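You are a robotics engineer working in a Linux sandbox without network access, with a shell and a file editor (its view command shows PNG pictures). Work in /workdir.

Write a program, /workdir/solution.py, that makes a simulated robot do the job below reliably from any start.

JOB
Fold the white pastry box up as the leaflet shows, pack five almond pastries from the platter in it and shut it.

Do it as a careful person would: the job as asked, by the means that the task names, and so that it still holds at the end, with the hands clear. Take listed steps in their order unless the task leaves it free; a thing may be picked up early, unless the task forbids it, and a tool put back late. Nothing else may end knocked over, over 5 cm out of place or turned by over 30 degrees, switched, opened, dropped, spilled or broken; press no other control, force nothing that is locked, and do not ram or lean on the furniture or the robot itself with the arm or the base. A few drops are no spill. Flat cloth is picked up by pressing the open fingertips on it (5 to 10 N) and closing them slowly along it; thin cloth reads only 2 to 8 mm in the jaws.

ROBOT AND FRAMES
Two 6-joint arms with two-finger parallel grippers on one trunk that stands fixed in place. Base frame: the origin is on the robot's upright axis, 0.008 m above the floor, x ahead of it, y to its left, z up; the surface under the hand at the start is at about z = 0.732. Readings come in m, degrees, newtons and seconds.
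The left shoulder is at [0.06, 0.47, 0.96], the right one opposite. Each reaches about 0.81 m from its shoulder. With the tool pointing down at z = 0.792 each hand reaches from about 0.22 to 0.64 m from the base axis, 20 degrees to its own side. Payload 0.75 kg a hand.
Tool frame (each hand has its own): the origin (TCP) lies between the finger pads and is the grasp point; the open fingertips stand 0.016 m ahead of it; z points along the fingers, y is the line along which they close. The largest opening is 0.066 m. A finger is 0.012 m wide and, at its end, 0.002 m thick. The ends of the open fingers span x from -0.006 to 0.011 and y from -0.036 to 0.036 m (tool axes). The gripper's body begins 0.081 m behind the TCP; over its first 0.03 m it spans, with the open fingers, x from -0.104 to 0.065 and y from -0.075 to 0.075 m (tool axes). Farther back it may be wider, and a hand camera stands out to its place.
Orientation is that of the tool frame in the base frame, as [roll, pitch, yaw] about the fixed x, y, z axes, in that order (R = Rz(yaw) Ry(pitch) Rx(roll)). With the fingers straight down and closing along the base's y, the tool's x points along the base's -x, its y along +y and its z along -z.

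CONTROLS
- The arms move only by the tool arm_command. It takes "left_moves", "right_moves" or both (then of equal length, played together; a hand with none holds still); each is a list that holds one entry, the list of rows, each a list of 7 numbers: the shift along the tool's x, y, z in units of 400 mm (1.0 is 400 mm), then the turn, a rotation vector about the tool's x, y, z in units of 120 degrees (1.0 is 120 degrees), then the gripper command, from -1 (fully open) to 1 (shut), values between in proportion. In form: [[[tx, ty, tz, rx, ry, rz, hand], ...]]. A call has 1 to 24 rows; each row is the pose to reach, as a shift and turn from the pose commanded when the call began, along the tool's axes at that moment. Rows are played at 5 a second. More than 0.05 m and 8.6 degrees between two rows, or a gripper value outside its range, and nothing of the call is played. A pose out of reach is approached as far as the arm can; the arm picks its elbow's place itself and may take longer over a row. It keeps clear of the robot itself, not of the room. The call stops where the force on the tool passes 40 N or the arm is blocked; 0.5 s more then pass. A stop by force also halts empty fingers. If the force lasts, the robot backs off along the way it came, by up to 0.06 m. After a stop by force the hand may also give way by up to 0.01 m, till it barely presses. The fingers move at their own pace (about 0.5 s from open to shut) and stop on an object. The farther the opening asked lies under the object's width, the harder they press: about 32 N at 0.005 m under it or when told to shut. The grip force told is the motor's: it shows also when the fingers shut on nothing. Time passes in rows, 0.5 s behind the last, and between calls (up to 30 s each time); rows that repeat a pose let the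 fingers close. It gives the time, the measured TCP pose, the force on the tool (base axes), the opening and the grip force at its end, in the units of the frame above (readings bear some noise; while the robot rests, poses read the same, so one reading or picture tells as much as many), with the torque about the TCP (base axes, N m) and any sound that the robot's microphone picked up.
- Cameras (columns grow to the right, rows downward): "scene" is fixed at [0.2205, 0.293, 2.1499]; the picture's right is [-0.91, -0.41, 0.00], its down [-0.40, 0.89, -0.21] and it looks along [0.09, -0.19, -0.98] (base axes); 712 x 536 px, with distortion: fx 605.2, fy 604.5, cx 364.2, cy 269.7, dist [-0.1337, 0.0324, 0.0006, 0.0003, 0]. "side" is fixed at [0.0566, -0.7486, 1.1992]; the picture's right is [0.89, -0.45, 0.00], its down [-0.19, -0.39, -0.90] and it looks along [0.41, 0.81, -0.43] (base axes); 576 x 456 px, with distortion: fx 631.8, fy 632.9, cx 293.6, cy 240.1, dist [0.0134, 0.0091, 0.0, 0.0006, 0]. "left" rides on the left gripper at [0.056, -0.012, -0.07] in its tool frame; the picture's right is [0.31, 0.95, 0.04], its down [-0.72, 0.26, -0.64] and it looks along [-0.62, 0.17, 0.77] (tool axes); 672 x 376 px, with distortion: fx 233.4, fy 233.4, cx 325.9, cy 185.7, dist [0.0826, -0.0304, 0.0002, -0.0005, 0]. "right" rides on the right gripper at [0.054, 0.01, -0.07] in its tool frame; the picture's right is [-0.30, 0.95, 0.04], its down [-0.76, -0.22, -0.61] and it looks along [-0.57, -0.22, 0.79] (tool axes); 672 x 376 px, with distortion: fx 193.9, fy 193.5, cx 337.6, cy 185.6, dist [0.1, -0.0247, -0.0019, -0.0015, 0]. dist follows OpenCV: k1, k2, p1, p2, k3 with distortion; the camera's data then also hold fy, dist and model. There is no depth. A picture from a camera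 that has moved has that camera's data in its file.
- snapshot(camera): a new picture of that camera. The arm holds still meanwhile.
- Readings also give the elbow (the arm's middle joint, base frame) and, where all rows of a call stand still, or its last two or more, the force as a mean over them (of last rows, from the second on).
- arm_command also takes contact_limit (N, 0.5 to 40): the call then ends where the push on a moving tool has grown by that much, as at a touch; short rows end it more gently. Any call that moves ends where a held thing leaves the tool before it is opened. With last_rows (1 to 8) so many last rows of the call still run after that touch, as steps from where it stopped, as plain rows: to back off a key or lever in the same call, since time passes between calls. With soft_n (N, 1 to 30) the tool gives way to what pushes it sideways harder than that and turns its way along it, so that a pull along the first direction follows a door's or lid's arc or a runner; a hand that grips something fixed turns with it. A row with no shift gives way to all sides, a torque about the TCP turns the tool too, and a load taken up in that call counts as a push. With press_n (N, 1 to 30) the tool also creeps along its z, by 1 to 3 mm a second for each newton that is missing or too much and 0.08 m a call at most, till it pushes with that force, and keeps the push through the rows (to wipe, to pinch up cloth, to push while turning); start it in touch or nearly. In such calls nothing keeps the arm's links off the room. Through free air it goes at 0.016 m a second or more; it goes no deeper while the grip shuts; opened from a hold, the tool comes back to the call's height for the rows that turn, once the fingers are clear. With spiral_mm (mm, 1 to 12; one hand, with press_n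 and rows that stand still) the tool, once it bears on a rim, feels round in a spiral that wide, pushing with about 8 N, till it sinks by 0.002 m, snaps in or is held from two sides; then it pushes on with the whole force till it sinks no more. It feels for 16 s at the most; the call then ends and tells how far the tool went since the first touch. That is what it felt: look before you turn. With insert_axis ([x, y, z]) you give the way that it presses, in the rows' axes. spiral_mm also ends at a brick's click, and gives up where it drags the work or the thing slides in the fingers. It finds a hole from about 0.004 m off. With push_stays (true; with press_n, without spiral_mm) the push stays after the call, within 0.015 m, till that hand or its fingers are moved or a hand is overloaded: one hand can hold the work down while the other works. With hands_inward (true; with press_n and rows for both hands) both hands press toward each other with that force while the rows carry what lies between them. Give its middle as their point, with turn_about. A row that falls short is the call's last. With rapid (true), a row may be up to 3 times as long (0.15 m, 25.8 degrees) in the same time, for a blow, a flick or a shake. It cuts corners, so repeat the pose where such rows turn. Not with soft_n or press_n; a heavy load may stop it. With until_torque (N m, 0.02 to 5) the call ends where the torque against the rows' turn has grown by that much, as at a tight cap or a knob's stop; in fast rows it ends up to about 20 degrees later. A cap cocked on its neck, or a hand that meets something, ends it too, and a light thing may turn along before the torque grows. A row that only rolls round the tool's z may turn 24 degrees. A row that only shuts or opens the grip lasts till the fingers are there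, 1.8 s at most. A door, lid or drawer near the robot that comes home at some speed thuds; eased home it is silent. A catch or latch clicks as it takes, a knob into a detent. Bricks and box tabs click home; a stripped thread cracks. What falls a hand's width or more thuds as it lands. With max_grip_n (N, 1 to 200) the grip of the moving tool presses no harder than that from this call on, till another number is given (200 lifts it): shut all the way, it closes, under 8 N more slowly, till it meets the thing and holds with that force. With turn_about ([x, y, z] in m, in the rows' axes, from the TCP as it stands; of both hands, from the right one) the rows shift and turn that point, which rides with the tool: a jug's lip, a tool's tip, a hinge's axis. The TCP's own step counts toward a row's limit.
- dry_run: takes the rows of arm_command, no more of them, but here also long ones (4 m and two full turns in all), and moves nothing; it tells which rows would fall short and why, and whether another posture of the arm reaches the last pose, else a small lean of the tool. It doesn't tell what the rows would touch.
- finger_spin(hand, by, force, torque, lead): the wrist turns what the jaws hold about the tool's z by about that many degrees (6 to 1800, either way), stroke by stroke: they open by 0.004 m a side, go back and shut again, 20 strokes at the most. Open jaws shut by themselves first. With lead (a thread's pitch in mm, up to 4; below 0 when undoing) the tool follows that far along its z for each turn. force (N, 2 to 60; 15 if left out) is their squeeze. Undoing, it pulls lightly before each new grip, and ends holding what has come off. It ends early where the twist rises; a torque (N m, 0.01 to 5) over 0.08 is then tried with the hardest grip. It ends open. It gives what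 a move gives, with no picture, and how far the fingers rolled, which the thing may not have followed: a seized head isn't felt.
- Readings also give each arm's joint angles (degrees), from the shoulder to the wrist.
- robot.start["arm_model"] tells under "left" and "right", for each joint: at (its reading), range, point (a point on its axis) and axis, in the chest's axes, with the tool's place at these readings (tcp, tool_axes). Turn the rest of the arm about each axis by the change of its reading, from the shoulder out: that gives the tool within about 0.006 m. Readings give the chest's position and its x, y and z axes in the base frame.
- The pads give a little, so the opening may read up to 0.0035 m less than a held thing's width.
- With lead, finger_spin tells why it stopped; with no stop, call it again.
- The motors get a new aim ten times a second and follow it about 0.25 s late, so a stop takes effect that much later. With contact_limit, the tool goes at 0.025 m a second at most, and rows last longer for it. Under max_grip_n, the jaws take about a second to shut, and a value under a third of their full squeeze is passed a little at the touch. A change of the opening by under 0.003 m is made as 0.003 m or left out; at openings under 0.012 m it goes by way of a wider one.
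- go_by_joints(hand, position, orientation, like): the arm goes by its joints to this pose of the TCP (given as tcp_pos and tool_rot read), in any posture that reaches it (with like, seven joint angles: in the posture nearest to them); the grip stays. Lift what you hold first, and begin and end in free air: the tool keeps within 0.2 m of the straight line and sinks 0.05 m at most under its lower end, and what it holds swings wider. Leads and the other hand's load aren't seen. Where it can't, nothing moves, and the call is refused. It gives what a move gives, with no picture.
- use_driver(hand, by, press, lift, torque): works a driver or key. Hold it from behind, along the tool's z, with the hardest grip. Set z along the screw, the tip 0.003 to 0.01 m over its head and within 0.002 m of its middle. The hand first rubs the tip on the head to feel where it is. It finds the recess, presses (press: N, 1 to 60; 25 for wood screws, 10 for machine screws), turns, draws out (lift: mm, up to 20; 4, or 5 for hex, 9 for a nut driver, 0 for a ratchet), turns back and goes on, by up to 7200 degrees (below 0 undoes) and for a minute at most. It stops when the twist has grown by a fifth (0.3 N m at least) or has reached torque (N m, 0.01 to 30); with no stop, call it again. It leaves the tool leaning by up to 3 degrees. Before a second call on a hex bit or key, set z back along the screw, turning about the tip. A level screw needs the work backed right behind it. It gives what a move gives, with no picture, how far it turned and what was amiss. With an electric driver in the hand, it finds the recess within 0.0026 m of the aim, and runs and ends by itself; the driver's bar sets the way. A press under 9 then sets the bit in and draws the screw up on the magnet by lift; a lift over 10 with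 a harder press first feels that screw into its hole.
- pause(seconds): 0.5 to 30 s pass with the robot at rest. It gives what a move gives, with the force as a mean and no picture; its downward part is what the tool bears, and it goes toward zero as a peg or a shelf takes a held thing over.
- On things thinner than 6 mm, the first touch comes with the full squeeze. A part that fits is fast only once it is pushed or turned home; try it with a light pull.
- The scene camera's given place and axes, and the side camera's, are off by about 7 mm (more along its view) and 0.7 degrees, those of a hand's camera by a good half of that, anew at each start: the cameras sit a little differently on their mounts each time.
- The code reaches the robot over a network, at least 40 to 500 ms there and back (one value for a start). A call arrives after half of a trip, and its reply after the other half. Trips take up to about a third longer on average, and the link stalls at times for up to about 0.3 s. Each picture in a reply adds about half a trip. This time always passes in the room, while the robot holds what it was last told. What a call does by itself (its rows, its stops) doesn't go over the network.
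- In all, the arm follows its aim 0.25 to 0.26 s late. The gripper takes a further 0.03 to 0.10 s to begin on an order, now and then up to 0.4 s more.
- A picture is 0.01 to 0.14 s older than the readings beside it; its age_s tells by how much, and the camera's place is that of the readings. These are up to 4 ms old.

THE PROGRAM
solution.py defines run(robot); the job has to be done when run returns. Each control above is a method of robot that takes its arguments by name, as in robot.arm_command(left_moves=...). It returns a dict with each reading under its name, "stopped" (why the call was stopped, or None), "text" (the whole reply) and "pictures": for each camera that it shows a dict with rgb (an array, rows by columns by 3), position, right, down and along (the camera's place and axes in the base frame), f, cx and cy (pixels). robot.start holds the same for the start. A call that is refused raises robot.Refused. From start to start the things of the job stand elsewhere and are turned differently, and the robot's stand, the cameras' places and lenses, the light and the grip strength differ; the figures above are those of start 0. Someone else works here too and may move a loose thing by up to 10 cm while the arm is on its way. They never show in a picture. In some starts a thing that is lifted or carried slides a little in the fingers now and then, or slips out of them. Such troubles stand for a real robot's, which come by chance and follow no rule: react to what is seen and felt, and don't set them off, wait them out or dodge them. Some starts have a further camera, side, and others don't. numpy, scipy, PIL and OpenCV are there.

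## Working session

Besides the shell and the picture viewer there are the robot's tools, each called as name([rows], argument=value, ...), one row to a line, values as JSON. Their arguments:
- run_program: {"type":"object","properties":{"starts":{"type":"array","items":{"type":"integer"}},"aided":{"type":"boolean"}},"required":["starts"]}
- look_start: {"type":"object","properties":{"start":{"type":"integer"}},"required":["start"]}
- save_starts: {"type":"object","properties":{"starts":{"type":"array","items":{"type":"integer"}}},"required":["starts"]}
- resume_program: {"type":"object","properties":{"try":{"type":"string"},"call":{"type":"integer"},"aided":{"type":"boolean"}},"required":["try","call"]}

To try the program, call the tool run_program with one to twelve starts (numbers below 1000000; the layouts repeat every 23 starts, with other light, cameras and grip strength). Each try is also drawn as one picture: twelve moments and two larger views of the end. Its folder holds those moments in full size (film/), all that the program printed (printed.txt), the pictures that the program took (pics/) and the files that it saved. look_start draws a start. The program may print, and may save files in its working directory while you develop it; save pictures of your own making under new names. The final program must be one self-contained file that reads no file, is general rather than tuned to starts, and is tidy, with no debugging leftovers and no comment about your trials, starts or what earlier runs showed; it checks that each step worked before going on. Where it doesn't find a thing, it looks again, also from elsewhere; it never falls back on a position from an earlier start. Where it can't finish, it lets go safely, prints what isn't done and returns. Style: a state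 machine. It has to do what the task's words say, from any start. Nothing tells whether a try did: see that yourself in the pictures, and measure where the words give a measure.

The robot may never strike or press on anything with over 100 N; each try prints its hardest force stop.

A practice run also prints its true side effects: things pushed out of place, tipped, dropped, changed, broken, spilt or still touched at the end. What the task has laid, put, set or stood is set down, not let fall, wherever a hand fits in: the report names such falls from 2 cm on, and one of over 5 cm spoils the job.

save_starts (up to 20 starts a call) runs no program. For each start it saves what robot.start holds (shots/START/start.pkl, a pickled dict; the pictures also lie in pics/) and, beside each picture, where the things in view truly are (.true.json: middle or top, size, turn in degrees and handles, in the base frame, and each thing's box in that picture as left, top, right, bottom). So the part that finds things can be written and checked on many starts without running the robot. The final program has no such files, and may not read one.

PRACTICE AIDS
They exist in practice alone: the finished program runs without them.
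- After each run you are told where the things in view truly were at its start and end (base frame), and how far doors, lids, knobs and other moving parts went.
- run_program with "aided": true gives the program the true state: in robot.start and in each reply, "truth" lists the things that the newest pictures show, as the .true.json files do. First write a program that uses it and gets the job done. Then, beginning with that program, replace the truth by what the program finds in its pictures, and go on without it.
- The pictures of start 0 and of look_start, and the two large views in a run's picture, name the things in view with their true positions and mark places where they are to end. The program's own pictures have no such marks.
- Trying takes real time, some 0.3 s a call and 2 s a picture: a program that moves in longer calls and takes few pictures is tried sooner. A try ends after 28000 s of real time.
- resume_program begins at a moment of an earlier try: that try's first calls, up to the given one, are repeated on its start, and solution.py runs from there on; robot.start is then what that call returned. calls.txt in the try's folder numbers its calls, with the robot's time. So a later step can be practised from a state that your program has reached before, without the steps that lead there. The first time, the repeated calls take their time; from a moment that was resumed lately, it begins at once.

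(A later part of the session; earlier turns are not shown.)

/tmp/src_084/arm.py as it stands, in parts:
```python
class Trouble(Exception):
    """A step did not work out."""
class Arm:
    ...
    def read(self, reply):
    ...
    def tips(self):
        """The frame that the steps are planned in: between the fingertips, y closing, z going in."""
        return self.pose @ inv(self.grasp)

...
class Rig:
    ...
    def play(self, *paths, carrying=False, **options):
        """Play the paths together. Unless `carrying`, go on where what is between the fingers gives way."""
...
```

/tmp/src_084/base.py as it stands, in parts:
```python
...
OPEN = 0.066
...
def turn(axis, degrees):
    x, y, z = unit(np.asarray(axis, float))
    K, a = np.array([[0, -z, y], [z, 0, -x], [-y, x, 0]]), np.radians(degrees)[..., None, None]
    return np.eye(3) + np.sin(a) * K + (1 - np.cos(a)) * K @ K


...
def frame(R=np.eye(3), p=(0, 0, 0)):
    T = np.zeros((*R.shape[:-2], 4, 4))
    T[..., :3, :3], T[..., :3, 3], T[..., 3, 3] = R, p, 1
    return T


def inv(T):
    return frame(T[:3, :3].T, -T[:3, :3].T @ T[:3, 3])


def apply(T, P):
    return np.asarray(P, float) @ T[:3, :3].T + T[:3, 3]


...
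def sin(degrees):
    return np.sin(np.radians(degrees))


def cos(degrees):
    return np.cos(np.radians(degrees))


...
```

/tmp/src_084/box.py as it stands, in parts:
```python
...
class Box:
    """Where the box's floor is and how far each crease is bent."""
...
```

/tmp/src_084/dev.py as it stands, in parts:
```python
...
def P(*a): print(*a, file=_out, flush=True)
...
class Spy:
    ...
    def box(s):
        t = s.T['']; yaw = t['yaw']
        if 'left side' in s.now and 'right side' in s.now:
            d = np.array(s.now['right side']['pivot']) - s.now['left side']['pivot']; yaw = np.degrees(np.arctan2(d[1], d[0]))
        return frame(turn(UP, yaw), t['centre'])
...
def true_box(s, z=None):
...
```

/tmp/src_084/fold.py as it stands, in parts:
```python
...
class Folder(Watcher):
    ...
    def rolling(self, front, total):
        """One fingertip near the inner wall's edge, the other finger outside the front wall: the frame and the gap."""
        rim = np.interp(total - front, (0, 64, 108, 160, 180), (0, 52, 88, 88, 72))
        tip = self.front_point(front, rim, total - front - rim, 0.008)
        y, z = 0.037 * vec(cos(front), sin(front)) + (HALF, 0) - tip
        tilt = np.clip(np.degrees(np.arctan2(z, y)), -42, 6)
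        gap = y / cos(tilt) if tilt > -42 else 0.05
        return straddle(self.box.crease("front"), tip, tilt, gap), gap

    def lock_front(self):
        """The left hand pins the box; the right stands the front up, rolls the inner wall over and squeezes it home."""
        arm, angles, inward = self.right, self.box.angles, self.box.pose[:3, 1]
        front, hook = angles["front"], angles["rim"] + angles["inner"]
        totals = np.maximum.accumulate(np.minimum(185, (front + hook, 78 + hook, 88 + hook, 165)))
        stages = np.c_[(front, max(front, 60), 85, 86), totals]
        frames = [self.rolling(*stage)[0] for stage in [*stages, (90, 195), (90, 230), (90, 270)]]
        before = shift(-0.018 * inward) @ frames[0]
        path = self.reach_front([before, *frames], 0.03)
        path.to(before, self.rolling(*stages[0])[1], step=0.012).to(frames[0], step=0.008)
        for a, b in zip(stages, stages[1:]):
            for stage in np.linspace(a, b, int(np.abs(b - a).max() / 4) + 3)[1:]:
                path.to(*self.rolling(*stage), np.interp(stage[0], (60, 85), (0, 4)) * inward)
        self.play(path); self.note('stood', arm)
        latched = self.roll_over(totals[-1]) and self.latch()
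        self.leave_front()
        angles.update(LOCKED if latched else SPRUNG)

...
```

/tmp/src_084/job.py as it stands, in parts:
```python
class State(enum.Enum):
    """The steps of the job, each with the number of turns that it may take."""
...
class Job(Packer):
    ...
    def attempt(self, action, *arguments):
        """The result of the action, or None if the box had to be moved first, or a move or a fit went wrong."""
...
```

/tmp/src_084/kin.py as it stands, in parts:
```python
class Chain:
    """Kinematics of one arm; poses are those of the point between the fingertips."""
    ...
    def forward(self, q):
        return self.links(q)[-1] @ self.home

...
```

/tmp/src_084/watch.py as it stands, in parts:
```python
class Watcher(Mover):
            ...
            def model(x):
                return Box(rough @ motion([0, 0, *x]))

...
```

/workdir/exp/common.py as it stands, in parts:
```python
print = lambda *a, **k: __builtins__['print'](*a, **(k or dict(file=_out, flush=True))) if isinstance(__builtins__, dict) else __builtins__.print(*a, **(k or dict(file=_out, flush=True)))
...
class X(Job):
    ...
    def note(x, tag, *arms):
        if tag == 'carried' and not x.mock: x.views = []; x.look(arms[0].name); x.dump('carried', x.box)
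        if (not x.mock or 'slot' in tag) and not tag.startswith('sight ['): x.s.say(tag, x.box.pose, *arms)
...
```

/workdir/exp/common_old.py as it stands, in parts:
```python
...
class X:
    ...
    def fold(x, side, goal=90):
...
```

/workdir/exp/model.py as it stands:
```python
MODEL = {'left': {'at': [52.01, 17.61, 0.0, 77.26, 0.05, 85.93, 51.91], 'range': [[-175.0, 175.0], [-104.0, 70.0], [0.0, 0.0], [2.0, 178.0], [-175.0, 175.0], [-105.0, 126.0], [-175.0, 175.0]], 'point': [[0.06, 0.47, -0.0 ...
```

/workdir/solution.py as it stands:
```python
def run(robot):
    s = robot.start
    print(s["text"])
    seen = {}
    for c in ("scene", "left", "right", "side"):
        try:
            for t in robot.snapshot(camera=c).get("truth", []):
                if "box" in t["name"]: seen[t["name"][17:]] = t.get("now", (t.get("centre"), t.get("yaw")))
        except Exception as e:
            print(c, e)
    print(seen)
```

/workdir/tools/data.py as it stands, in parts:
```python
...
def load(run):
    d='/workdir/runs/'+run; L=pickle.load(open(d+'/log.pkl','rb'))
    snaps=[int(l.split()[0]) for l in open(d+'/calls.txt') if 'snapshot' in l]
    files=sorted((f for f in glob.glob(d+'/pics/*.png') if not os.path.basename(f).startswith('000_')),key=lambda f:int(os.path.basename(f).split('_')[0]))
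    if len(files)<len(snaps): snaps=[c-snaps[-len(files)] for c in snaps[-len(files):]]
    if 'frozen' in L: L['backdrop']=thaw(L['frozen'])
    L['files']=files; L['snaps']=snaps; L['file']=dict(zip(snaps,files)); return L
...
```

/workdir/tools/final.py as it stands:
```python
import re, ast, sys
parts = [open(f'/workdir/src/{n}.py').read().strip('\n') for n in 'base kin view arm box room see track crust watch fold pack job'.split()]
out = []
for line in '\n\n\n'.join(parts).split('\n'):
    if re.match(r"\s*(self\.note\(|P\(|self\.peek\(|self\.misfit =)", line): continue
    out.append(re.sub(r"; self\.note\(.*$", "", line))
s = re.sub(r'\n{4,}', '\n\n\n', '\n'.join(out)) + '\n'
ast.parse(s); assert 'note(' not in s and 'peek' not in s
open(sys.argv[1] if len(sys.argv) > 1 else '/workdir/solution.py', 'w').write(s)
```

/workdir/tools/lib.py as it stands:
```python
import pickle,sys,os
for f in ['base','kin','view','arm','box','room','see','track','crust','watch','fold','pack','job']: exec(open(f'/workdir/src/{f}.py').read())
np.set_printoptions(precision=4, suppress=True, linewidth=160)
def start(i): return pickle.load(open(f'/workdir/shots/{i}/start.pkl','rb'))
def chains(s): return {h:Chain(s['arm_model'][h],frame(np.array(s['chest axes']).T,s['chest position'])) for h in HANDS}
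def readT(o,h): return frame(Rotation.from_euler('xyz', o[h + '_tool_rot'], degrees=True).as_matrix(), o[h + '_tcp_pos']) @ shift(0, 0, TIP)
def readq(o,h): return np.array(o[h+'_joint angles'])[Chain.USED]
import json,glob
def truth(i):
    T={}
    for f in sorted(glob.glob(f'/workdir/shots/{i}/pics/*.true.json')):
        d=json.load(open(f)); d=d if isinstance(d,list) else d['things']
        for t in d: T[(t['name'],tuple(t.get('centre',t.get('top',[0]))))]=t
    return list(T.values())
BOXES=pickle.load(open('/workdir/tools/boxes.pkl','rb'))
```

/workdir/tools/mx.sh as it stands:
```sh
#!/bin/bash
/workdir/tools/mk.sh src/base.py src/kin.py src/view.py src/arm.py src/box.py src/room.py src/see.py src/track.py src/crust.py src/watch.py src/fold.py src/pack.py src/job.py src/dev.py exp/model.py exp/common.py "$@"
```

resume_program(try="085_start252", call=327, aided=true)

```text
start 252: the program ran to its end; ended at 728 s after 4 calls; force stops 1, the hardest at 40 N; side effects: pillow box front is still touched; pillow box inner is still touched; picture: runs/088_start252/film.png
truly, at the start (base frame, m): white pastry box middle [0.423, 0.257, 0.745], turned 0.0 degrees; almond pastry middle [0.478, -0.097, 0.761], turned -77.0 degrees; white pastry box inside top [0.423, 0.259, 0.747], turned 0.0 degrees; almond pastry middle [0.405, -0.11, 0.761], turned -40.0 degrees; almond pastry middle [0.604, -0.071, 0.761], turned -92.0 degrees; almond pastry middle [0.537, -0.07, 0.761], turned -76.0 degrees; almond pastry middle [0.332, -0.133, 0.761], turned 109.0 degrees; white pastry box left front ear middle [0.287, 0.14, 0.745], turned to -0.0 degrees (shut 90.0, open 0.0); white pastry box wall top middle [0.423, 0.113, 0.745], turned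 to -0.0 degrees (shut 90.0, open 0.0); white pastry box front wall middle [0.423, 0.141, 0.745], turned to -0.0 degrees (shut 90.0, open 0.0); white pastry box inner wall middle [0.423, 0.086, 0.745], turned to -0.0 degrees (shut 90.0, open 0.0); platter middle [0.478, -0.099, 0.749], turned 105.0 degrees; white pastry box left side middle [0.287, 0.258, 0.745], turned to 0.0 degrees (shut 90.0, open 0.0); white pastry box right front ear middle [0.559, 0.14, 0.745], turned to -0.0 degrees (shut 90.0, open 0.0); white pastry box left back ear middle [0.288, 0.373, 0.745], turned to 0.0 degrees (shut 90.0, open 0.0); white pastry box back wall middle [0.424, 0.374, 0.745], turned to -0.0 degrees (shut 90.0, open 0.0)
truly, at the end (base frame, m): white pastry box middle [0.352, 0.129, 0.745], turned 21.0 degrees; almond pastry middle [0.478, -0.097, 0.761], turned -77.0 degrees; white pastry box inside top [0.352, 0.131, 0.747], turned 21.0 degrees; almond pastry middle [0.405, -0.11, 0.761], turned -40.0 degrees; almond pastry middle [0.604, -0.071, 0.761], turned -92.0 degrees; almond pastry middle [0.537, -0.07, 0.761], turned -76.0 degrees; almond pastry middle [0.332, -0.133, 0.761], turned 109.0 degrees; white pastry box wall top middle [0.384, 0.046, 0.794], turned to 96.6 degrees (shut 90.0, open 0.0); white pastry box inner wall middle [0.378, 0.063, 0.775], turned to 45.2 degrees (shut 90.0, open 0.0); white pastry box front wall middle [0.385, 0.043, 0.77], turned to 88.3 degrees (shut 90.0, open 0.0); white pastry box back wall middle [0.31, 0.238, 0.745], turned to 0.0 degrees (shut 90.0, open 0.0); white pastry box right back ear middle [0.398, 0.243, 0.77], turned to 86.7 degrees (shut 90.0, open 0.0); white pastry box left back ear middle [0.242, 0.183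, 0.77], turned to 87.5 degrees (shut 90.0, open 0.0); white pastry box right side middle [0.456, 0.169, 0.77], turned to 90.3 degrees (shut 90.0, open 0.0); white pastry box left side middle [0.248, 0.089, 0.77], turned to 90.1 degrees (shut 90.0, open 0.0); white pastry box lid middle [0.27, 0.341, 0.745], turned to 0.0 degrees (shut 90.0, open 0.0)
truly, parts that move: white pastry box left front ear turns from 90 (shut) to 0 (open) degrees: -0 at the start, -74.2 to 152.2 on the way, 90 at the end; white pastry box wall top turns from 90 (shut) to 0 (open) degrees: -0 at the start, -0.1 to 101.4 on the way, 96.6 at the end; white pastry box front wall turns from 90 (shut) to 0 (open) degrees: -0 at the start, -1.4 to 90.5 on the way, 88.3 at the end; white pastry box inner wall turns from 90 (shut) to 0 (open) degrees: -0 at the start, -0 to 54.7 on the way, 45.2 at the end; white pastry box left side turns from 90 (shut) to 0 (open) degrees: 0 at the start, 0 to 160.9 on the way, 90.1 at the end; white pastry box right front ear turns from 90 (shut) to 0 (open) degrees: -0 at the start, -72.4 to 145.6 on the way, 90.2 at the end; white pastry box left back ear turns from 90 (shut) to 0 (open) degrees: 0 at the start, -74.6 to 151.6 on the way, 87.5 at the end; white pastry box back wall turns from 90 (shut) to 0 (open) degrees: -0 at the start, -9.4 to 1.2 on the way, 0 at the end
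time_s: 726.4
left_tcp_pos: [0.3318, 0.1792, 0.7624]
left_tool_rot: [-178.4, -35.5, -72.8]
left_ft_force: [0.1, 1.0, 4.2]
left_torque: [0.03, 0.08, -0.11]
left_finger_gap: 0.04
left_finger_force: 0.0
left_joint angles: [38.0, 25.9, 0.0, 132.5, 117.4, 20.3, 31.9]
left_elbow: [0.2052, 0.3559, 1.204]
right_tcp_pos: [0.3745, 0.0537, 0.7891]
right_tool_rot: [-174.2, 19.4, -162.4]
right_ft_force: [-7.0, -18.1, 0.5]
right_torque: [0.37, -0.1, 0.1]
right_finger_gap: 0.0326
right_finger_force: 5.3
right_joint angles: [64.8, 59.8, 0.0, 46.1, -19.8, 66.3, 55.0]
right_elbow: [0.1833, -0.2081, 1.059]
left joints allow a turn about the tool's z of: [210.0, -140.0]
right joints allow a turn about the tool's z of: [120.0, -230.0]
chest position: [-0.0001, -0.0, 0.9601]
chest axes: [[1.0, 0.0, 0.0001], [0.0, 1.0, 0.0], [-0.0001, 0.0, 1.0]]
stops so far: 1, the hardest at 40 N
stopped in row 3 (left hand): the force on the tool passed its limit at 40 N (the readings are from after the stop); the commanded pose is now the measured one
{'': ([0.354, 0.128, 0.745], 21.0), 'inside': (None, 21.0), 'inner wall': 45.8, 'wall top': 96.5, 'front wall': 88.3, 'back wall': 0.0, 'left front ear': 90.0, 'left back ear': 87.5, 'right back ear': 86.7, 'right front ear': 90.2, 'left side': 90.1, 'right side': 90.3, 'lid': -0.0}
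```

```bash
cd /workdir && python3 - <<'E'
import re
p='src/fold.py'; s=open(p).read()
a="        gap = y / cos(tilt) if tilt > -42 else 0.05\n"
b="        gap = y / cos(tilt) if tilt > -42 else min(OPEN, z / sin(tilt))\n"
assert a in s; s=s.replace(a,b)
a="""        self.play(path); self.note('stood', arm)
"""
b="""        self.play(path); self.note('stood', arm)
        if arm.tips[2, 3] > arm.aim[2, 3] + 0.012:
            raise Trouble("the fingers did not get astride the front wall")
"""
assert a in s; s=s.replace(a,b)
open(p,'w').write(s)
E
cat tools/rs.py | cut -c1-250; python3 tools/rs.py 085_242:390
cat > exp/relock.py <<'E'
def main(x):
    x.box = Box(inv(x.bias) @ true_box(x.s, (x.bias @ x.origin)[2, 3]).pose, x.box.angles | dict(front=36, rim=50, inner=5)); x.seen = dict(x.box.angles); x.attempt(x.watch)
    P(x.box.angles)
    while x.state is not State.WINGS and x.turns[x.state] < 5 and x.turn():
        x.turns[x.state] += 1
    P('ended in', x.state)
E
tools/mx.sh exp/state.py exp/relock.py
```

```text
"""rs.py RUN:CALL ... -> exp/state.py (embedded states for resume_program); prints the call to resume at (last look at or before CALL)"""
import sys,pickle,zlib,base64
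out=[]
for a in sys.argv[1:]:
    run,call=a.split(':'); run=run.replace('_','_start') if 'start' not in run else run
    L=pickle.load(open(f'/workdir/runs/{run}/log.pkl','rb')); e=[e for e in L.pop('log') if e['call']<=int(call) and e['kind'] in('track','calib')][-1]
    c=L['frozen'][2]['chart'][2]; [c.pop(k) for k in list(c) if getattr(c[k],'size',0)>5000]
    L.update(entry=e,time=e['time'],backdrop=L.pop('frozen')); out.append(L); print(run,e['call'],e['state'])
open('/workdir/exp/state.py','w').write('STATES = %r\n'%base64.b64encode(zlib.compress(pickle.dumps(out))).decode())
085_start242 390 LOCK
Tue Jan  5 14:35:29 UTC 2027
```

resume_program(try="084_start242", call=355, aided=true)

```text
start 242: the program ran to its end; ended at 1066 s after 153 calls; force stops 0; side effects: none; picture: runs/089_start242/film.png
truly, at the start (base frame, m): white pastry box middle [0.369, 0.103, 0.747], turned 9.0 degrees; almond pastry middle [0.47, -0.23, 0.761], turned 87.0 degrees; white pastry box inside top [0.368, 0.105, 0.749], turned 9.0 degrees; almond pastry middle [0.529, -0.21, 0.761], turned -78.0 degrees; almond pastry middle [0.34, -0.235, 0.761], turned -82.0 degrees; almond pastry middle [0.394, -0.228, 0.761], turned -76.0 degrees; almond pastry middle [0.591, -0.154, 0.761], turned 109.0 degrees; white pastry box front wall middle [0.387, -0.012, 0.747], turned to -0.0 degrees (shut 90.0, open 0.0); white pastry box wall top middle [0.392, -0.039, 0.747], turned to -0.0 degrees (shut 90.0, open 0.0); white pastry box inner wall middle [0.396, -0.066, 0.747], turned to -0.0 degrees (shut 90.0, open 0.0); white pastry box left front ear middle [0.253, -0.035, 0.747], turned to -0.0 degrees (shut 90.0, open 0.0); platter middle [0.463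, -0.215, 0.751], turned 109.0 degrees; white pastry box left side middle [0.234, 0.081, 0.747], turned to 0.0 degrees (shut 90.0, open 0.0); white pastry box right front ear middle [0.522, 0.009, 0.747], turned to -0.0 degrees (shut 90.0, open 0.0); white pastry box right side middle [0.503, 0.125, 0.747], turned to 0.0 degrees (shut 90.0, open 0.0); white pastry box back wall middle [0.35, 0.218, 0.747], turned to -0.0 degrees (shut 90.0, open 0.0)
truly, at the end (base frame, m): white pastry box middle [0.372, 0.091, 0.748], turned 2.0 degrees; almond pastry middle [0.47, -0.23, 0.761], turned 87.0 degrees; white pastry box inside top [0.372, 0.092, 0.749], turned 2.0 degrees; almond pastry middle [0.529, -0.21, 0.761], turned -78.0 degrees; almond pastry middle [0.34, -0.235, 0.761], turned -82.0 degrees; almond pastry middle [0.394, -0.228, 0.761], turned -76.0 degrees; almond pastry middle [0.591, -0.154, 0.761], turned 109.0 degrees; white pastry box wall top middle [0.374, 0.002, 0.796], turned to 94.8 degrees (shut 90.0, open 0.0); white pastry box front wall middle [0.374, -0.001, 0.772], turned to 89.5 degrees (shut 90.0, open 0.0); white pastry box inner wall middle [0.374, 0.006, 0.772], turned to 84.3 degrees (shut 90.0, open 0.0); white pastry box left front ear middle [0.292, 0.0, 0.772], turned to 89.6 degrees (shut 90.0, open 0.0); white pastry box right front ear middle [0.456, 0.005, 0.771], turned to 89.6 degrees (shut 90.0, open 0.0); white pastry box left side middle [0.261, 0.087, 0.772], turned to 91.0 degrees (shut 90.0, open 0.0); white pastry box left back ear middle [0.285, 0.178, 0.772], turned to 87.4 degrees (shut 90.0, open 0.0); white pastry box right side middle [0.482, 0.094, 0.772], turned to 91.5 degrees (shut 90.0, open 0.0); white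 pastry box left lid wing middle [0.239, 0.317, 0.748], turned to 0.0 degrees (shut 90.0, open 0.0)
truly, parts that move: white pastry box front wall turns from 90 (shut) to 0 (open) degrees: -0 at the start, -1 to 90.6 on the way, 89.5 at the end; white pastry box wall top turns from 90 (shut) to 0 (open) degrees: -0 at the start, -0.1 to 98.8 on the way, 94.8 at the end; white pastry box inner wall turns from 90 (shut) to 0 (open) degrees: -0 at the start, -0 to 111 on the way, 84.3 at the end; white pastry box left front ear turns from 90 (shut) to 0 (open) degrees: -0 at the start, -72.9 to 153.4 on the way, 89.6 at the end; white pastry box left side turns from 90 (shut) to 0 (open) degrees: 0 at the start, 0 to 160.7 on the way, 91 at the end; white pastry box right front ear turns from 90 (shut) to 0 (open) degrees: -0 at the start, -73.7 to 141.2 on the way, 89.6 at the end; white pastry box right side turns from 90 (shut) to 0 (open) degrees: 0 at the start, 0 to 160.9 on the way, 91.5 at the end; white pastry box back wall turns from 90 (shut) to 0 (open) degrees: -0 at the start, -9.6 to 1.2 on the way, -0.2 at the end
```

```bash
cd /workdir && cut -c1-200 runs/089_start242/out.txt
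```

```text
  7 see m0.012 d0,1,-1 rim-13 inner+12 B365,96,748 1/0 fw=48 lbe=87 lfe=90 ls=90 rfe=84 rs=87 wt=47
 11 see m0.009 d0,0,-1 nw+5 rim-17 inner+15  
{'floor': 0.0, 'front': np.float64(50.825), 'rim': np.float64(30.599999999999998), 'inner': np.float64(14.919999999999998), 'back': np.float64(-1.5), 'lid': np.float64(1.875), 'flap': np.float64(3.300
 11 t792 >> lock_front
 18 stood r1,-69,58 e1,5,8 F-8,-15,8 g54/12 B365,95,747 1/0 fw=90 rbe=87 rfe=91 wt=41
 19 9 5 N 159 r1,-71,55 e1,2,8 F0,-6,16 g53/14 l0,45,3 e0,0,1 F-2,3,19 g40/0  fw=87 iw=2 rfe=89 wt=52
 20 12 4 N 160 r1,-71,55 e1,2,7 F-6,-13,17 g53/14 l0,45,3 e0,0,1 F-2,3,19 g40/0  wt=53
 21 15 4 N 183 r1,-81,39 e1,-8,-8 F0,-7,11 g53/16 l0,45,3 e0,0,1 F-4,4,20 g40/0  fw=67 iw=8 rfe=87 wt=82
 22 10 12 N 196 r1,-72,36 e1,-2,-5 F-3,-21,2 g53/28 l0,45,3 e0,0,1 F-3,4,21 g40/1  fw=80 rfe=89
 23 9 16 N 206 r1,-68,31 e1,3,-4 F-1,-18,0 g52/32 l0,45,3 e0,0,1 F-4,4,21 g40/0  fw=88 iw=11 rfe=96 wt=84
 24 9 16 N 201 r1,-67,31 e1,7,0 F-6,-27,2 g52/33 l0,45,3 e0,0,1 F-2,5,22 g40/0  fw=90 rs=88
 25 12 14 N 201 r1,-67,31 e1,7,0 F14,15,11 g52/32 l0,45,3 e0,0,1 F-2,3,19 g40/0  
 26 15 13 N 209 r1,-69,30 e1,5,1 F-2,-20,7 g52/32 l0,45,3 e0,0,1 F-3,4,21 g40/0  fw=88 rfe=92 wt=86
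 27 18 13 N 209 r1,-69,30 e1,5,1 F8,3,10 g52/32 l0,45,3 e0,0,1 F-3,4,19 g40/0  
 28 21 13 N 209 r1,-70,30 e1,5,2 F6,1,12 g52/31 l0,45,3 e0,0,1 F-3,3,18 g40/0  
 29 24 14 N 209 r1,-70,30 e1,5,2 F8,4,12 g52/32 l0,45,3 e0,0,1 F-3,4,20 g40/0  
 30 24 15 N 209 r1,-70,30 e1,5,3 F1,-13,11 g52/32 l0,45,3 e0,0,1 F-3,3,19 g40/0  
 31 24 16 N 209 r1,-70,30 e1,6,3 F-3,-21,11 g52/31 l0,45,3 e0,0,1 F-3,3,19 g40/0  
 32 24 16 N 210 r1,-69,30 e1,6,3 F-1,-18,10 g52/31 l0,45,3 e0,0,1 F-3,4,20 g40/0  wt=88
 33 released r1,-66,30 e1,-3,-6 F10,16,-4 g66/1  fw=82 iw=0 rfe=89 wt=52
 42 see m0.010 d0,1,0 rim-17 inner+19 B366,95,747 1/0 fw=51 rfe=87
 42 t852 >> lock_front
 49 stood r1,-70,58 e1,4,8 F-8,-14,7 g55/16 B366,94,747 1/0 fw=89 rfe=90 wt=48
 50 9 5 N 158 r1,-71,56 e1,2,8 F-6,-13,14 g55/20 l1,46,3 e1,1,1 F-1,2,16 g40/0  fw=86 iw=2 wt=57
 51 12 5 N 158 r1,-73,55 e1,0,8 F-6,-15,16 g54/19 l1,47,3 e1,2,1 F0,1,16 g40/0  fw=83 wt=60
 52 15 6 N 159 r1,-73,54 e1,0,8 F-6,-15,18 g54/19 l1,47,3 e1,2,1 F1,1,16 g40/0  
 53 18 8 N 183 r1,-80,39 e1,-7,-7 F4,-8,11 g54/18 l1,47,3 e1,2,1 F-1,2,20 g40/0  fw=68 iw=8 rfe=88 wt=87
 54 13 16 N 202 r1,-72,31 e1,-2,-9 F-2,-23,2 g52/21 l1,47,3 e1,2,1 F-1,3,20 g40/0  fw=79 wt=93
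 55 9 16 N 210 r1,-69,26 e1,3,-7 F-4,-26,-2 g51/29 l1,47,3 e1,2,1 F-1,3,20 g40/0 B366,94,748 1/0 fw=87 iw=13 lfe=92 rfe=90 rs=90 wt=94
 56 9 16 N 208 r1,-69,26 e1,5,-3 F16,18,1 g52/29 l1,47,3 e1,2,1 F-1,2,18 g40/0 B366,94,747 1/0 
 57 12 16 N 210 r1,-70,26 e1,5,-2 F4,-6,-4 g52/30 l1,47,3 e1,2,1 F-3,2,19 g40/0  
 58 15 16 N 211 r1,-70,26 e1,5,-1 F-6,-25,-2 g51/29 l1,46,3 e1,1,1 F-3,4,20 g40/0 B366,94,748 1/0 
 59 18 16 N 210 r1,-70,26 e1,5,-1 F16,16,8 g51/29 l1,46,3 e1,1,1 F-1,2,18 g40/0 B366,94,747 1/0 lfe=90
 60 21 16 N 210 r1,-70,26 e1,6,-1 F12,12,7 g51/29 l1,46,3 e1,1,1 F-2,1,17 g40/0  
 61 24 16 N 211 r0,-70,26 e0,6,0 F3,-6,8 g51/29 l1,46,3 e1,1,1 F-1,3,18 g40/0  
 62 24 16 N 211 r0,-70,26 e0,6,0 F11,8,9 g51/29 l1,46,3 e1,1,1 F0,2,18 g40/0  
 63 24 16 N 211 r0,-70,25 e0,6,1 F8,5,8 g51/29 l1,46,3 e1,1,1 F-2,2,18 g40/0  
 64 24 16 N 211 r0,-70,25 e0,7,1 F9,4,9 g51/29 l1,46,3 e1,1,1 F-2,2,17 g40/0  
 65 released r0,-65,26 e0,-2,-5 F11,21,-4 g66/0 B365,93,747 0/0 fw=84 iw=0 wt=56
 74 see m0.013 d0,1,0 rim-19 inner+21 B366,93,748 0/0 fw=51 rfe=88
 74 t911 >> lock_front
 81 stood r1,-69,59 e1,5,8 F-8,-16,7 g55/16 B366,93,747 1/0 fw=89 rfe=90 wt=47
 82 9 5 N 158 r1,-71,55 e1,1,8 F-7,-16,14 g54/19 l-1,48,2 e-1,3,1 F1,2,14 g39/0  fw=84 iw=3 wt=59
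 83 12 5 N 159 r1,-73,55 e1,0,8 F-5,-17,16 g54/18 l-1,48,2 e-1,3,1 F0,0,14 g39/0  fw=81 wt=62
 84 15 7 N 162 r1,-73,53 e1,-1,6 F-4,-14,19 g54/20 l-1,48,2 e-1,3,1 F-1,1,14 g39/0 B366,94,747 1/0 wt=65
 85 18 9 N 194 r0,-81,34 e0,-8,-13 F2,-12,8 g53/13 l-1,48,2 e-1,3,1 F-2,2,16 g39/0  fw=63 iw=9 wt=96
 86 13 16 N 214 r-1,-72,27 e-1,-1,-10 F-9,-33,4 g50/31 l-1,48,3 e-1,3,1 F-2,4,18 g39/0 B365,94,748 0/0 fw=80 iw=23 rfe=137 rs=92 wt=81
 87 9 13 N 218 r0,-73,25 e0,2,-2 F-9,-32,4 g50/29 l-1,48,3 e-1,3,1 F-1,3,15 g39/0 B366,94,748 0/0 fw=82
 88 9 11 N 217 r0,-72,24 e0,5,0 F-3,-14,0 g50/29 l-1,48,3 e-1,3,1 F0,2,14 g39/0 B365,94,747 0/0 fw=84 iw=21 rfe=90
 89 12 13 N 214 r0,-71,24 e0,6,1 F7,3,3 g50/30 l-1,48,3 e-1,3,1 F0,2,16 g39/0  wt=79
 90 15 13 N 213 r0,-70,25 e0,7,2 F13,16,9 g50/29 l-1,48,3 e-1,3,1 F0,2,15 g39/0  
 91 18 14 N 213 r0,-70,25 e0,7,2 F10,14,8 g50/30 l-1,48,3 e-1,3,1 F0,1,15 g39/0  
 92 21 14 N 214 r0,-71,25 e0,7,3 F2,-6,6 g50/30 l-1,48,3 e-1,3,1 F-1,3,16 g39/0  
 93 24 15 N 215 r0,-71,24 e0,6,2 F13,15,11 g50/29 l-1,48,3 e-1,3,1 F0,2,15 g39/0  wt=81
 94 24 16 N 215 r0,-71,24 e0,7,3 F-2,-18,7 g50/29 l-1,48,2 e-1,3,1 F-2,1,15 g39/0  
 95 24 16 N 214 r0,-70,24 e0,8,3 F9,7,10 g50/29 l-1,48,2 e-1,3,1 F0,3,13 g39/0  
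 96 24 16 N 213 r0,-70,23 e0,8,3 F9,7,9 g50/29 l-1,48,2 e-1,3,1 F0,1,14 g39/0  
 97 released r0,-67,24 e0,-4,-5 F11,22,-6 g66/0  fw=78 iw=8 wt=56
107 see m0.013 d0,1,-1 rim-12 inner+13 B367,92,748 1/0 fw=51
107 t972 >> lock_front
114 stood r0,-71,53 e0,2,3 F-7,-12,3 g52/0 B367,91,747 1/0 fw=88 iw=10 wt=63
115 9 5 N 178 r-3,-74,41 e-3,-1,-6 F-6,-13,4 g52/1 l-2,47,3 e-2,2,1 F-6,4,21 g40/0  fw=83 iw=13 wt=83
116 9 7 N 193 r-4,-70,37 e-4,0,-6 F-8,-14,4 g49/0 l-2,47,3 e-2,2,1 F-6,4,21 g40/0  fw=87 wt=90
117 9 7 N 206 r-4,-70,33 e-4,1,-4 F-8,-20,6 g43/0 l-2,47,3 e-2,2,1 F-7,4,20 g40/0  fw=90 iw=18 wt=97
118 9 5 N 214 r-4,-72,31 e-4,1,0 F-10,-21,7 g41/4 l-2,47,3 e-2,2,1 F-6,4,21 g40/0  iw=24
119 9 3 N 216 r-4,-74,30 e-4,2,4 F6,14,7 g38/8 l-2,47,3 e-2,2,1 F-7,4,21 g40/0  iw=27 wt=99
120 12 1 N 226 r-3,-76,27 e-3,0,2 F1,1,8 g33/11 l-2,47,3 e-2,2,1 F-7,4,21 g40/0  iw=37
   ! 121 stopped in row 4 (right hand): the held thing left the tool; the commanded pose is now the measured one
121 9 0 N 234 r-2,-79,24 e-2,0,3 F-6,-14,-1 g28/5 l-2,47,3 e-2,2,1 F-1,2,5 g40/0 B368,91,747 1/0 iw=47
   ! 122 stopped in row 4 (right hand): the held thing left the tool; the commanded pose is now the measured one
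122 9 0 N 239 r1,-80,23 e1,1,7 F0,-2,1 g24/5 l-1,47,3 e-1,2,1 F-1,1,4 g40/0 B369,93,747 1/0 iw=54
123 9 0 N 243 r1,-81,23 e1,1,8 F10,19,-1 g21/6 l-1,47,3 e-1,2,1 F2,3,12 g40/0  iw=58
124 9 0 N 243 r1,-81,23 e1,2,9 F9,19,-1 g21/19 l-1,47,3 e-1,2,1 F2,4,12 g40/0  
125 12 0 N 244 r1,-81,23 e1,2,9 F-6,-9,-1 g20/31 l-1,47,3 e-1,2,1 F1,2,12 g40/0  iw=61 wt=97
126 squeezed r1,-85,26 e1,3,15 F7,21,-2 g14/33 B369,92,747 1/0 fw=89 iw=85 wt=82
127 home r1,-86,25 e1,2,17 F-14,-24,22 g16/33 B369,90,747 1/0 fw=91 iw=91 lfe=92 rfe=92 wt=76
128 squeezed r3,-88,25 e3,1,13 F8,21,-2 g9/33 B371,91,748 2/0 iw=111 lfe=90 rfe=90 wt=69
   ! 129 heard: click, click
129 home r3,-90,24 e3,-2,15 F-12,-28,24 g10/33 B371,90,747 1/0 iw=101 wt=80
130 released r3,-60,39 e3,3,10 F12,21,-4 g66/0 B371,91,747 2/0 iw=99
139 see m0.008 d0,2,0 rim+10 inner-9 B372,91,748 2/0 
139 t1038 >> seat_front
144 top l0,-84,52 e0,3,-1 F-5,9,12 g60/0  
145 top l1,-83,50 e1,3,-2 F12,-17,33 g60/0  iw=84 wt=95
153 see m0.008 d0,2,0 rim-5 inner+6  
ended in State.LOCK
```

```bash
cd /workdir && cat tools/data.py | cut -c1-220 | head -30; cat > /tmp/j.py <<'E'
exec(open('/workdir/tools/data.py').read())
import pickle
L=pickle.load(open('/workdir/runs/085_start242/log.pkl','rb'))
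exec(open('/workdir/exp/model.py').read())
ch=Chain(MODEL['right'],frame(np.eye(3),(0,0,.9601)))
off=L['arms'][1][0]; print(off, L['bias'][:3,3])
B=inv(L['bias'])@frame(turn(UP,1),(.365,.095,.747)); B[2,3]=L['origin'][2,3]
for q,g in (([55.7,35.9,89.8,24.3,22.0,36.7],.053),([57.5,38.6,81.8,3.8,35.3,54.7],.0493)):
    T=inv(B)@ch.forward(np.array(q)+off)
    print((T[:3,3]*1000).round(), (apply(T,[(0,-g/2,0),(0,g/2,0)])*1000).round())
E
python3 /tmp/j.py
```

```text
exec(open('/workdir/tools/lib.py').read())
def thaw(f):
    if not (isinstance(f, tuple) and len(f) == 3 and isinstance(f[0], str)): return f
    o = object.__new__(globals()[f[1]]); o.__dict__.update({k: thaw(v) for k, v in f[2].items()}); return o
def load(run):
    d='/workdir/runs/'+run; L=pickle.load(open(d+'/log.pkl','rb'))
    snaps=[int(l.split()[0]) for l in open(d+'/calls.txt') if 'snapshot' in l]
    files=sorted((f for f in glob.glob(d+'/pics/*.png') if not os.path.basename(f).startswith('000_')),key=lambda f:int(os.path.basename(f).split('_')[0]))
    if len(files)<len(snaps): snaps=[c-snaps[-len(files)] for c in snaps[-len(files):]]
    if 'frozen' in L: L['backdrop']=thaw(L['frozen'])
    L['files']=files; L['snaps']=snaps; L['file']=dict(zip(snaps,files)); return L
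def getview(L,v):
    cam,call,pose,tr=v[:4]; f=next(L['file'][c] for c in range(call,call-4,-1) if cam in L['file'].get(c,'')); assert cam in f,(cam,f)
    j=json.load(open(f[:-4]+'.json')); j['rgb']=cv2.imread(f)[...,::-1]; w=View(j); w.pose=pose; w.raw=j['rgb']
    w.palette=Palette.__new__(Palette); w.palette.wood,w.palette.card=L['palettes'][cam]; w.camera=cam; w.backdrop=backdrop(L) if pose is not None else None; return w
def backdrop(L):
    if 'backdrop' not in L:
        call=max(c for c in L['snaps'] if c<=L['log'][0]['call']); v=getview(L,('scene',call,None,None)); j=json.load(open(L['file'][call][:-4]+'.json')); j['rgb']=v.raw
        v.pose=View(j).pose@L['scene_mount']; L['backdrop']=Backdrop(v,Box(L['origin']),L['things'])
    return L['backdrop']
def overlay(ev,boxes,scale=1):
    im=np.clip(ev.chart.rgb,0,255).astype(np.uint8)[...,::-1].copy(); r=ev.region
    im=(0.75*im+0.25*np.dstack([255*(r>0.5),0*r,255*(r<-0.5)])).astype(np.uint8); im=cv2.resize(im,None,fx=scale,fy=scale)
    for b,c in zip(boxes,((0,255,0),(0,0,255),(255,0,0))):
        for n,T in zip(PANELS,b.frames()): cv2.polylines(im,[np.round(16*((ev.chart.cells(apply(T,PANELS[n].outline))+.5)*scale-.5)).astype(np.int32)],True,c,1,cv2.LINE_AA,4)
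    return im[::-1]
def grid(rows,f='/tmp/m.png'):
    rs=[]
    for r in rows:
        h=max(i.shape[0] for i in r); rs.append(np.hstack([np.pad(i,((0,h-i.shape[0]),(0,0),(0,0))) for i in r]))
[-1.257  -0.0402  0.1396  1.9797  0.7007 -1.357 ] [-0.0011  0.002  -0.0003]
[  3. -65.  69.] [[  3. -87.  54.]
 [  3. -43.  83.]]
[  3. -75.  61.] [[  3. -98.  52.]
 [  3. -52.  70.]]
```

```bash
cd /workdir && python3 - <<'E'
import pickle,glob
hs=[]
for f in sorted(glob.glob('runs/07[1-5]*/log.pkl')+glob.glob('runs/08[25]*/log.pkl')):
    L=pickle.load(open(f,'rb'))['log']
    e=[e for e in L if e['state']=='CREASE' and e['kind']=='track']
    if e: a=e[-1]['fit'][1]; hs.append(round(a['rim']+a['inner']))
print(sorted(hs))
p='src/fold.py'; s=open(p).read()
b="        gap = y / cos(tilt) if tilt > -42 else 0.05\n"
a="        gap = y / cos(tilt) if tilt > -42 else min(OPEN, z / sin(tilt))\n"
assert a in s; s=s.replace(a,b)
a="""        totals = np.maximum.accumulate(np.minimum(185, (front + hook, 78 + hook, 88 + hook, 165)))
"""
b="""        totals = np.maximum.accumulate(np.clip((front + hook, 78 + hook, 88 + hook, 0), (0, 140, 150, 165), 185))
"""
assert a in s; s=s.replace(a,b)
open(p,'w').write(s)
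E
tools/mx.sh exp/state.py exp/relock.py
```

```text
[57, 59, 59, 59, 60, 60, 60, 61, 61, 61, 61, 61, 61, 61, 62, 62, 62, 62, 62, 62, 62, 62, 62, 62, 62, 62, 62, 62, 62, 62, 62, 62, 63, 63, 63, 64, 64, 64, 64, 64, 64, 64, 64, 64, 65, 65, 66, 71]
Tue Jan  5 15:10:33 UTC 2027
```

resume_program(try="084_start242", call=355, aided=true)

```text
start 242: the program ran to its end; ended at 883 s after 54 calls; force stops 0; side effects: none; picture: runs/090_start242/film.png
truly, at the start (base frame, m): white pastry box middle [0.369, 0.103, 0.747], turned 9.0 degrees; almond pastry middle [0.47, -0.23, 0.761], turned 87.0 degrees; white pastry box inside top [0.368, 0.105, 0.749], turned 9.0 degrees; almond pastry middle [0.529, -0.21, 0.761], turned -78.0 degrees; almond pastry middle [0.34, -0.235, 0.761], turned -82.0 degrees; almond pastry middle [0.394, -0.228, 0.761], turned -76.0 degrees; almond pastry middle [0.591, -0.154, 0.761], turned 109.0 degrees; white pastry box front wall middle [0.387, -0.012, 0.747], turned to -0.0 degrees (shut 90.0, open 0.0); white pastry box wall top middle [0.392, -0.039, 0.747], turned to -0.0 degrees (shut 90.0, open 0.0); white pastry box inner wall middle [0.396, -0.066, 0.747], turned to -0.0 degrees (shut 90.0, open 0.0); white pastry box left front ear middle [0.253, -0.035, 0.747], turned to -0.0 degrees (shut 90.0, open 0.0); platter middle [0.463, -0.215, 0.751], turned 109.0 degrees; white pastry box left side middle [0.234, 0.081, 0.747], turned to 0.0 degrees (shut 90.0, open 0.0); white pastry box right front ear middle [0.522, 0.009, 0.747], turned to -0.0 degrees (shut 90.0, open 0.0); white pastry box right side middle [0.503, 0.125, 0.747], turned to 0.0 degrees (shut 90.0, open 0.0); white pastry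 box back wall middle [0.35, 0.218, 0.747], turned to -0.0 degrees (shut 90.0, open 0.0)
truly, at the end (base frame, m): white pastry box middle [0.367, 0.094, 0.748], turned 1.0 degrees; almond pastry middle [0.47, -0.23, 0.761], turned 87.0 degrees; white pastry box inside top [0.367, 0.096, 0.749], turned 1.0 degrees; almond pastry middle [0.529, -0.21, 0.761], turned -78.0 degrees; almond pastry middle [0.34, -0.235, 0.761], turned -82.0 degrees; almond pastry middle [0.394, -0.228, 0.761], turned -76.0 degrees; almond pastry middle [0.591, -0.154, 0.761], turned 109.0 degrees; white pastry box wall top middle [0.369, 0.006, 0.796], turned to 93.2 degrees (shut 90.0, open 0.0); white pastry box front wall middle [0.369, 0.002, 0.772], turned to 89.4 degrees (shut 90.0, open 0.0); white pastry box inner wall middle [0.369, 0.009, 0.772], turned to 86.0 degrees (shut 90.0, open 0.0); white pastry box left side middle [0.256, 0.092, 0.772], turned to 90.2 degrees (shut 90.0, open 0.0); white pastry box left back ear middle [0.282, 0.182, 0.772], turned to 87.4 degrees (shut 90.0, open 0.0); white pastry box right side middle [0.478, 0.096, 0.772], turned to 90.5 degrees (shut 90.0, open 0.0); white pastry box left lid wing middle [0.237, 0.322, 0.748], turned to 0.0 degrees (shut 90.0, open 0.0); white pastry box right back ear middle [0.449, 0.185, 0.772], turned to 86.9 degrees (shut 90.0, open 0.0); platter middle [0.463, -0.215, 0.751], turned 109.0 degrees
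truly, parts that move: white pastry box front wall turns from 90 (shut) to 0 (open) degrees: -0 at the start, -0 to 90.5 on the way, 89.4 at the end; white pastry box wall top turns from 90 (shut) to 0 (open) degrees: -0 at the start, -0 to 98.5 on the way, 93.2 at the end; white pastry box inner wall turns from 90 (shut) to 0 (open) degrees: -0 at the start, -0 to 108 on the way, 86 at the end; white pastry box left front ear turns from 90 (shut) to 0 (open) degrees: -0 at the start, -0 to 90.1 on the way, 89.6 at the end; white pastry box left side turns from 90 (shut) to 0 (open) degrees: 0 at the start, 0 to 90.2 on the way, 90.2 at the end; white pastry box right front ear turns from 90 (shut) to 0 (open) degrees: -0 at the start, -0 to 92.7 on the way, 89.6 at the end; white pastry box right side turns from 90 (shut) to 0 (open) degrees: 0 at the start, 0 to 90.5 on the way, 90.5 at the end; white pastry box back wall turns from 90 (shut) to 0 (open) degrees: -0 at the start, -0.1 to -0 on the way, -0.1 at the end
```

```bash
cd /workdir && cut -c1-200 runs/090_start242/out.txt; python3 tools/final.py
```

```text
  7 see m0.010 d0,1,0 B365,96,748 1/0 fw=48 lbe=87 lfe=90 ls=90 rfe=84 rs=87 wt=47
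 11 see m0.009 d0,2,-1 inner+5 nw+6 rim-7  
{'floor': 0.0, 'front': np.float64(50.325), 'rim': np.float64(40.699999999999996), 'inner': np.float64(5.24), 'back': np.float64(0.0), 'lid': np.float64(0.0), 'flap': np.float64(3.3000000000000003), '
 11 t792 >> lock_front
 18 stood r1,-71,55 e1,3,5 F-8,-13,5 g51/0 B366,94,747 1/0 fw=90 iw=4 rbe=87 rfe=93 wt=63
 19 9 5 N 177 r-3,-73,42 e-3,0,-6 F-6,-12,5 g52/0 l-1,45,2 e-1,0,1 F-7,5,21 g40/0  fw=87 iw=7 rfe=90 rs=88 wt=83
 20 9 5 N 191 r-3,-70,38 e-3,0,-5 F-6,-14,4 g49/0 l-1,45,2 e-1,0,1 F-6,4,20 g40/0  fw=90 rfe=92 wt=92
 21 9 5 N 202 r-3,-69,35 e-3,1,-3 F-8,-19,6 g46/0 l-1,46,2 e-1,1,1 F-7,5,20 g40/0  iw=12 rs=91 wt=98
 22 9 4 N 211 r-3,-72,32 e-3,1,-1 F-10,-20,8 g42/3 l-1,46,2 e-1,1,1 F-6,6,18 g40/0  iw=21 rfe=91
 23 9 3 N 221 r-2,-75,28 e-2,0,0 F6,17,7 g37/3 l-1,46,2 e-1,1,1 F-6,5,19 g40/0 B366,95,747 1/0 iw=32
 24 9 1 N 227 r-2,-76,26 e-2,1,3 F3,9,7 g33/7 l-1,46,2 e-1,1,1 F-5,4,19 g40/0  iw=38
 25 9 0 N 238 r0,-79,20 e0,0,0 F4,8,3 g28/4 l-1,46,2 e-1,1,1 F-6,4,21 g40/0  iw=50
 26 9 0 N 245 r0,-81,20 e0,0,5 F7,16,7 g23/13 l-1,46,2 e-1,1,1 F-6,5,21 g40/0  iw=59
 27 squeezed r0,-87,22 e0,1,10 F5,17,4 g10/26  iw=108 wt=70
 28 home r1,-88,20 e1,0,11 F-7,-14,26 g10/26  iw=106 wt=74
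 29 squeezed r2,-87,18 e2,1,7 F10,24,0 g9/24 B367,95,747 1/0 iw=103 wt=77
   ! 30 heard: click, click
 30 home r1,-89,17 e1,-1,9 F-7,-18,22 g10/27 B366,94,747 1/0 iw=100 wt=81
 31 released r-1,-63,21 e-1,0,-2 F10,22,-5 g66/0  
 40 see m0.008 d0,1,0 inner-8 rim+9 B367,95,748 1/0 
 40 t855 >> seat_front
 45 top l1,-84,52 e1,2,0 F-2,3,10 g60/0  
 46 top l1,-84,50 e1,3,-2 F10,-15,32 g60/0  iw=86 wt=93
 54 see m0.009 d0,1,1 B367,94,748 1/0 
ended in State.WINGS
```

```bash
cd /workdir && python3 - <<'E'
p='src/fold.py'; s=open(p).read()
a='''        """The left hand pins the box; the right stands the front up, rolls the inner wall over and squeezes it home."""
'''
b='''        """The left hand pins the box; the right stands the front up, rolls the inner wall over and squeezes it home.

        The flap is bent far enough on its way up for the outer finger to pass under the top of the front wall.
        """
'''
assert a in s; s=s.replace(a,b); open(p,'w').write(s)
E
python3 tools/final.py; rm -rf /tmp/src_091; cp -r src /tmp/src_091; diff runs/084_start242/solution.py solution.py; awk 'length>120' solution.py | wc -l; python3 -m pyflakes solution.py 2>&1 | head; python3 -c "import solution"; wc solution.py
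```

```text
1971c1971,1974
<         """The left hand pins the box; the right stands the front up, rolls the inner wall over and squeezes it home."""
---
>         """The left hand pins the box; the right stands the front up, rolls the inner wall over and squeezes it home.
> 
>         The flap is bent far enough on its way up for the outer finger to pass under the top of the front wall.
>         """
1974c1977
<         totals = np.maximum.accumulate(np.minimum(185, (front + hook, 78 + hook, 88 + hook, 165)))
---
>         totals = np.maximum.accumulate(np.clip((front + hook, 78 + hook, 88 + hook, 0), (0, 140, 150, 165), 185))
1983a1987,1988
>         if arm.tips[2, 3] > arm.aim[2, 3] + 0.012:
>             raise Trouble("the fingers did not get astride the front wall")
0
python3.13: No module named pyflakes
  2680  15987 135004 solution.py
```

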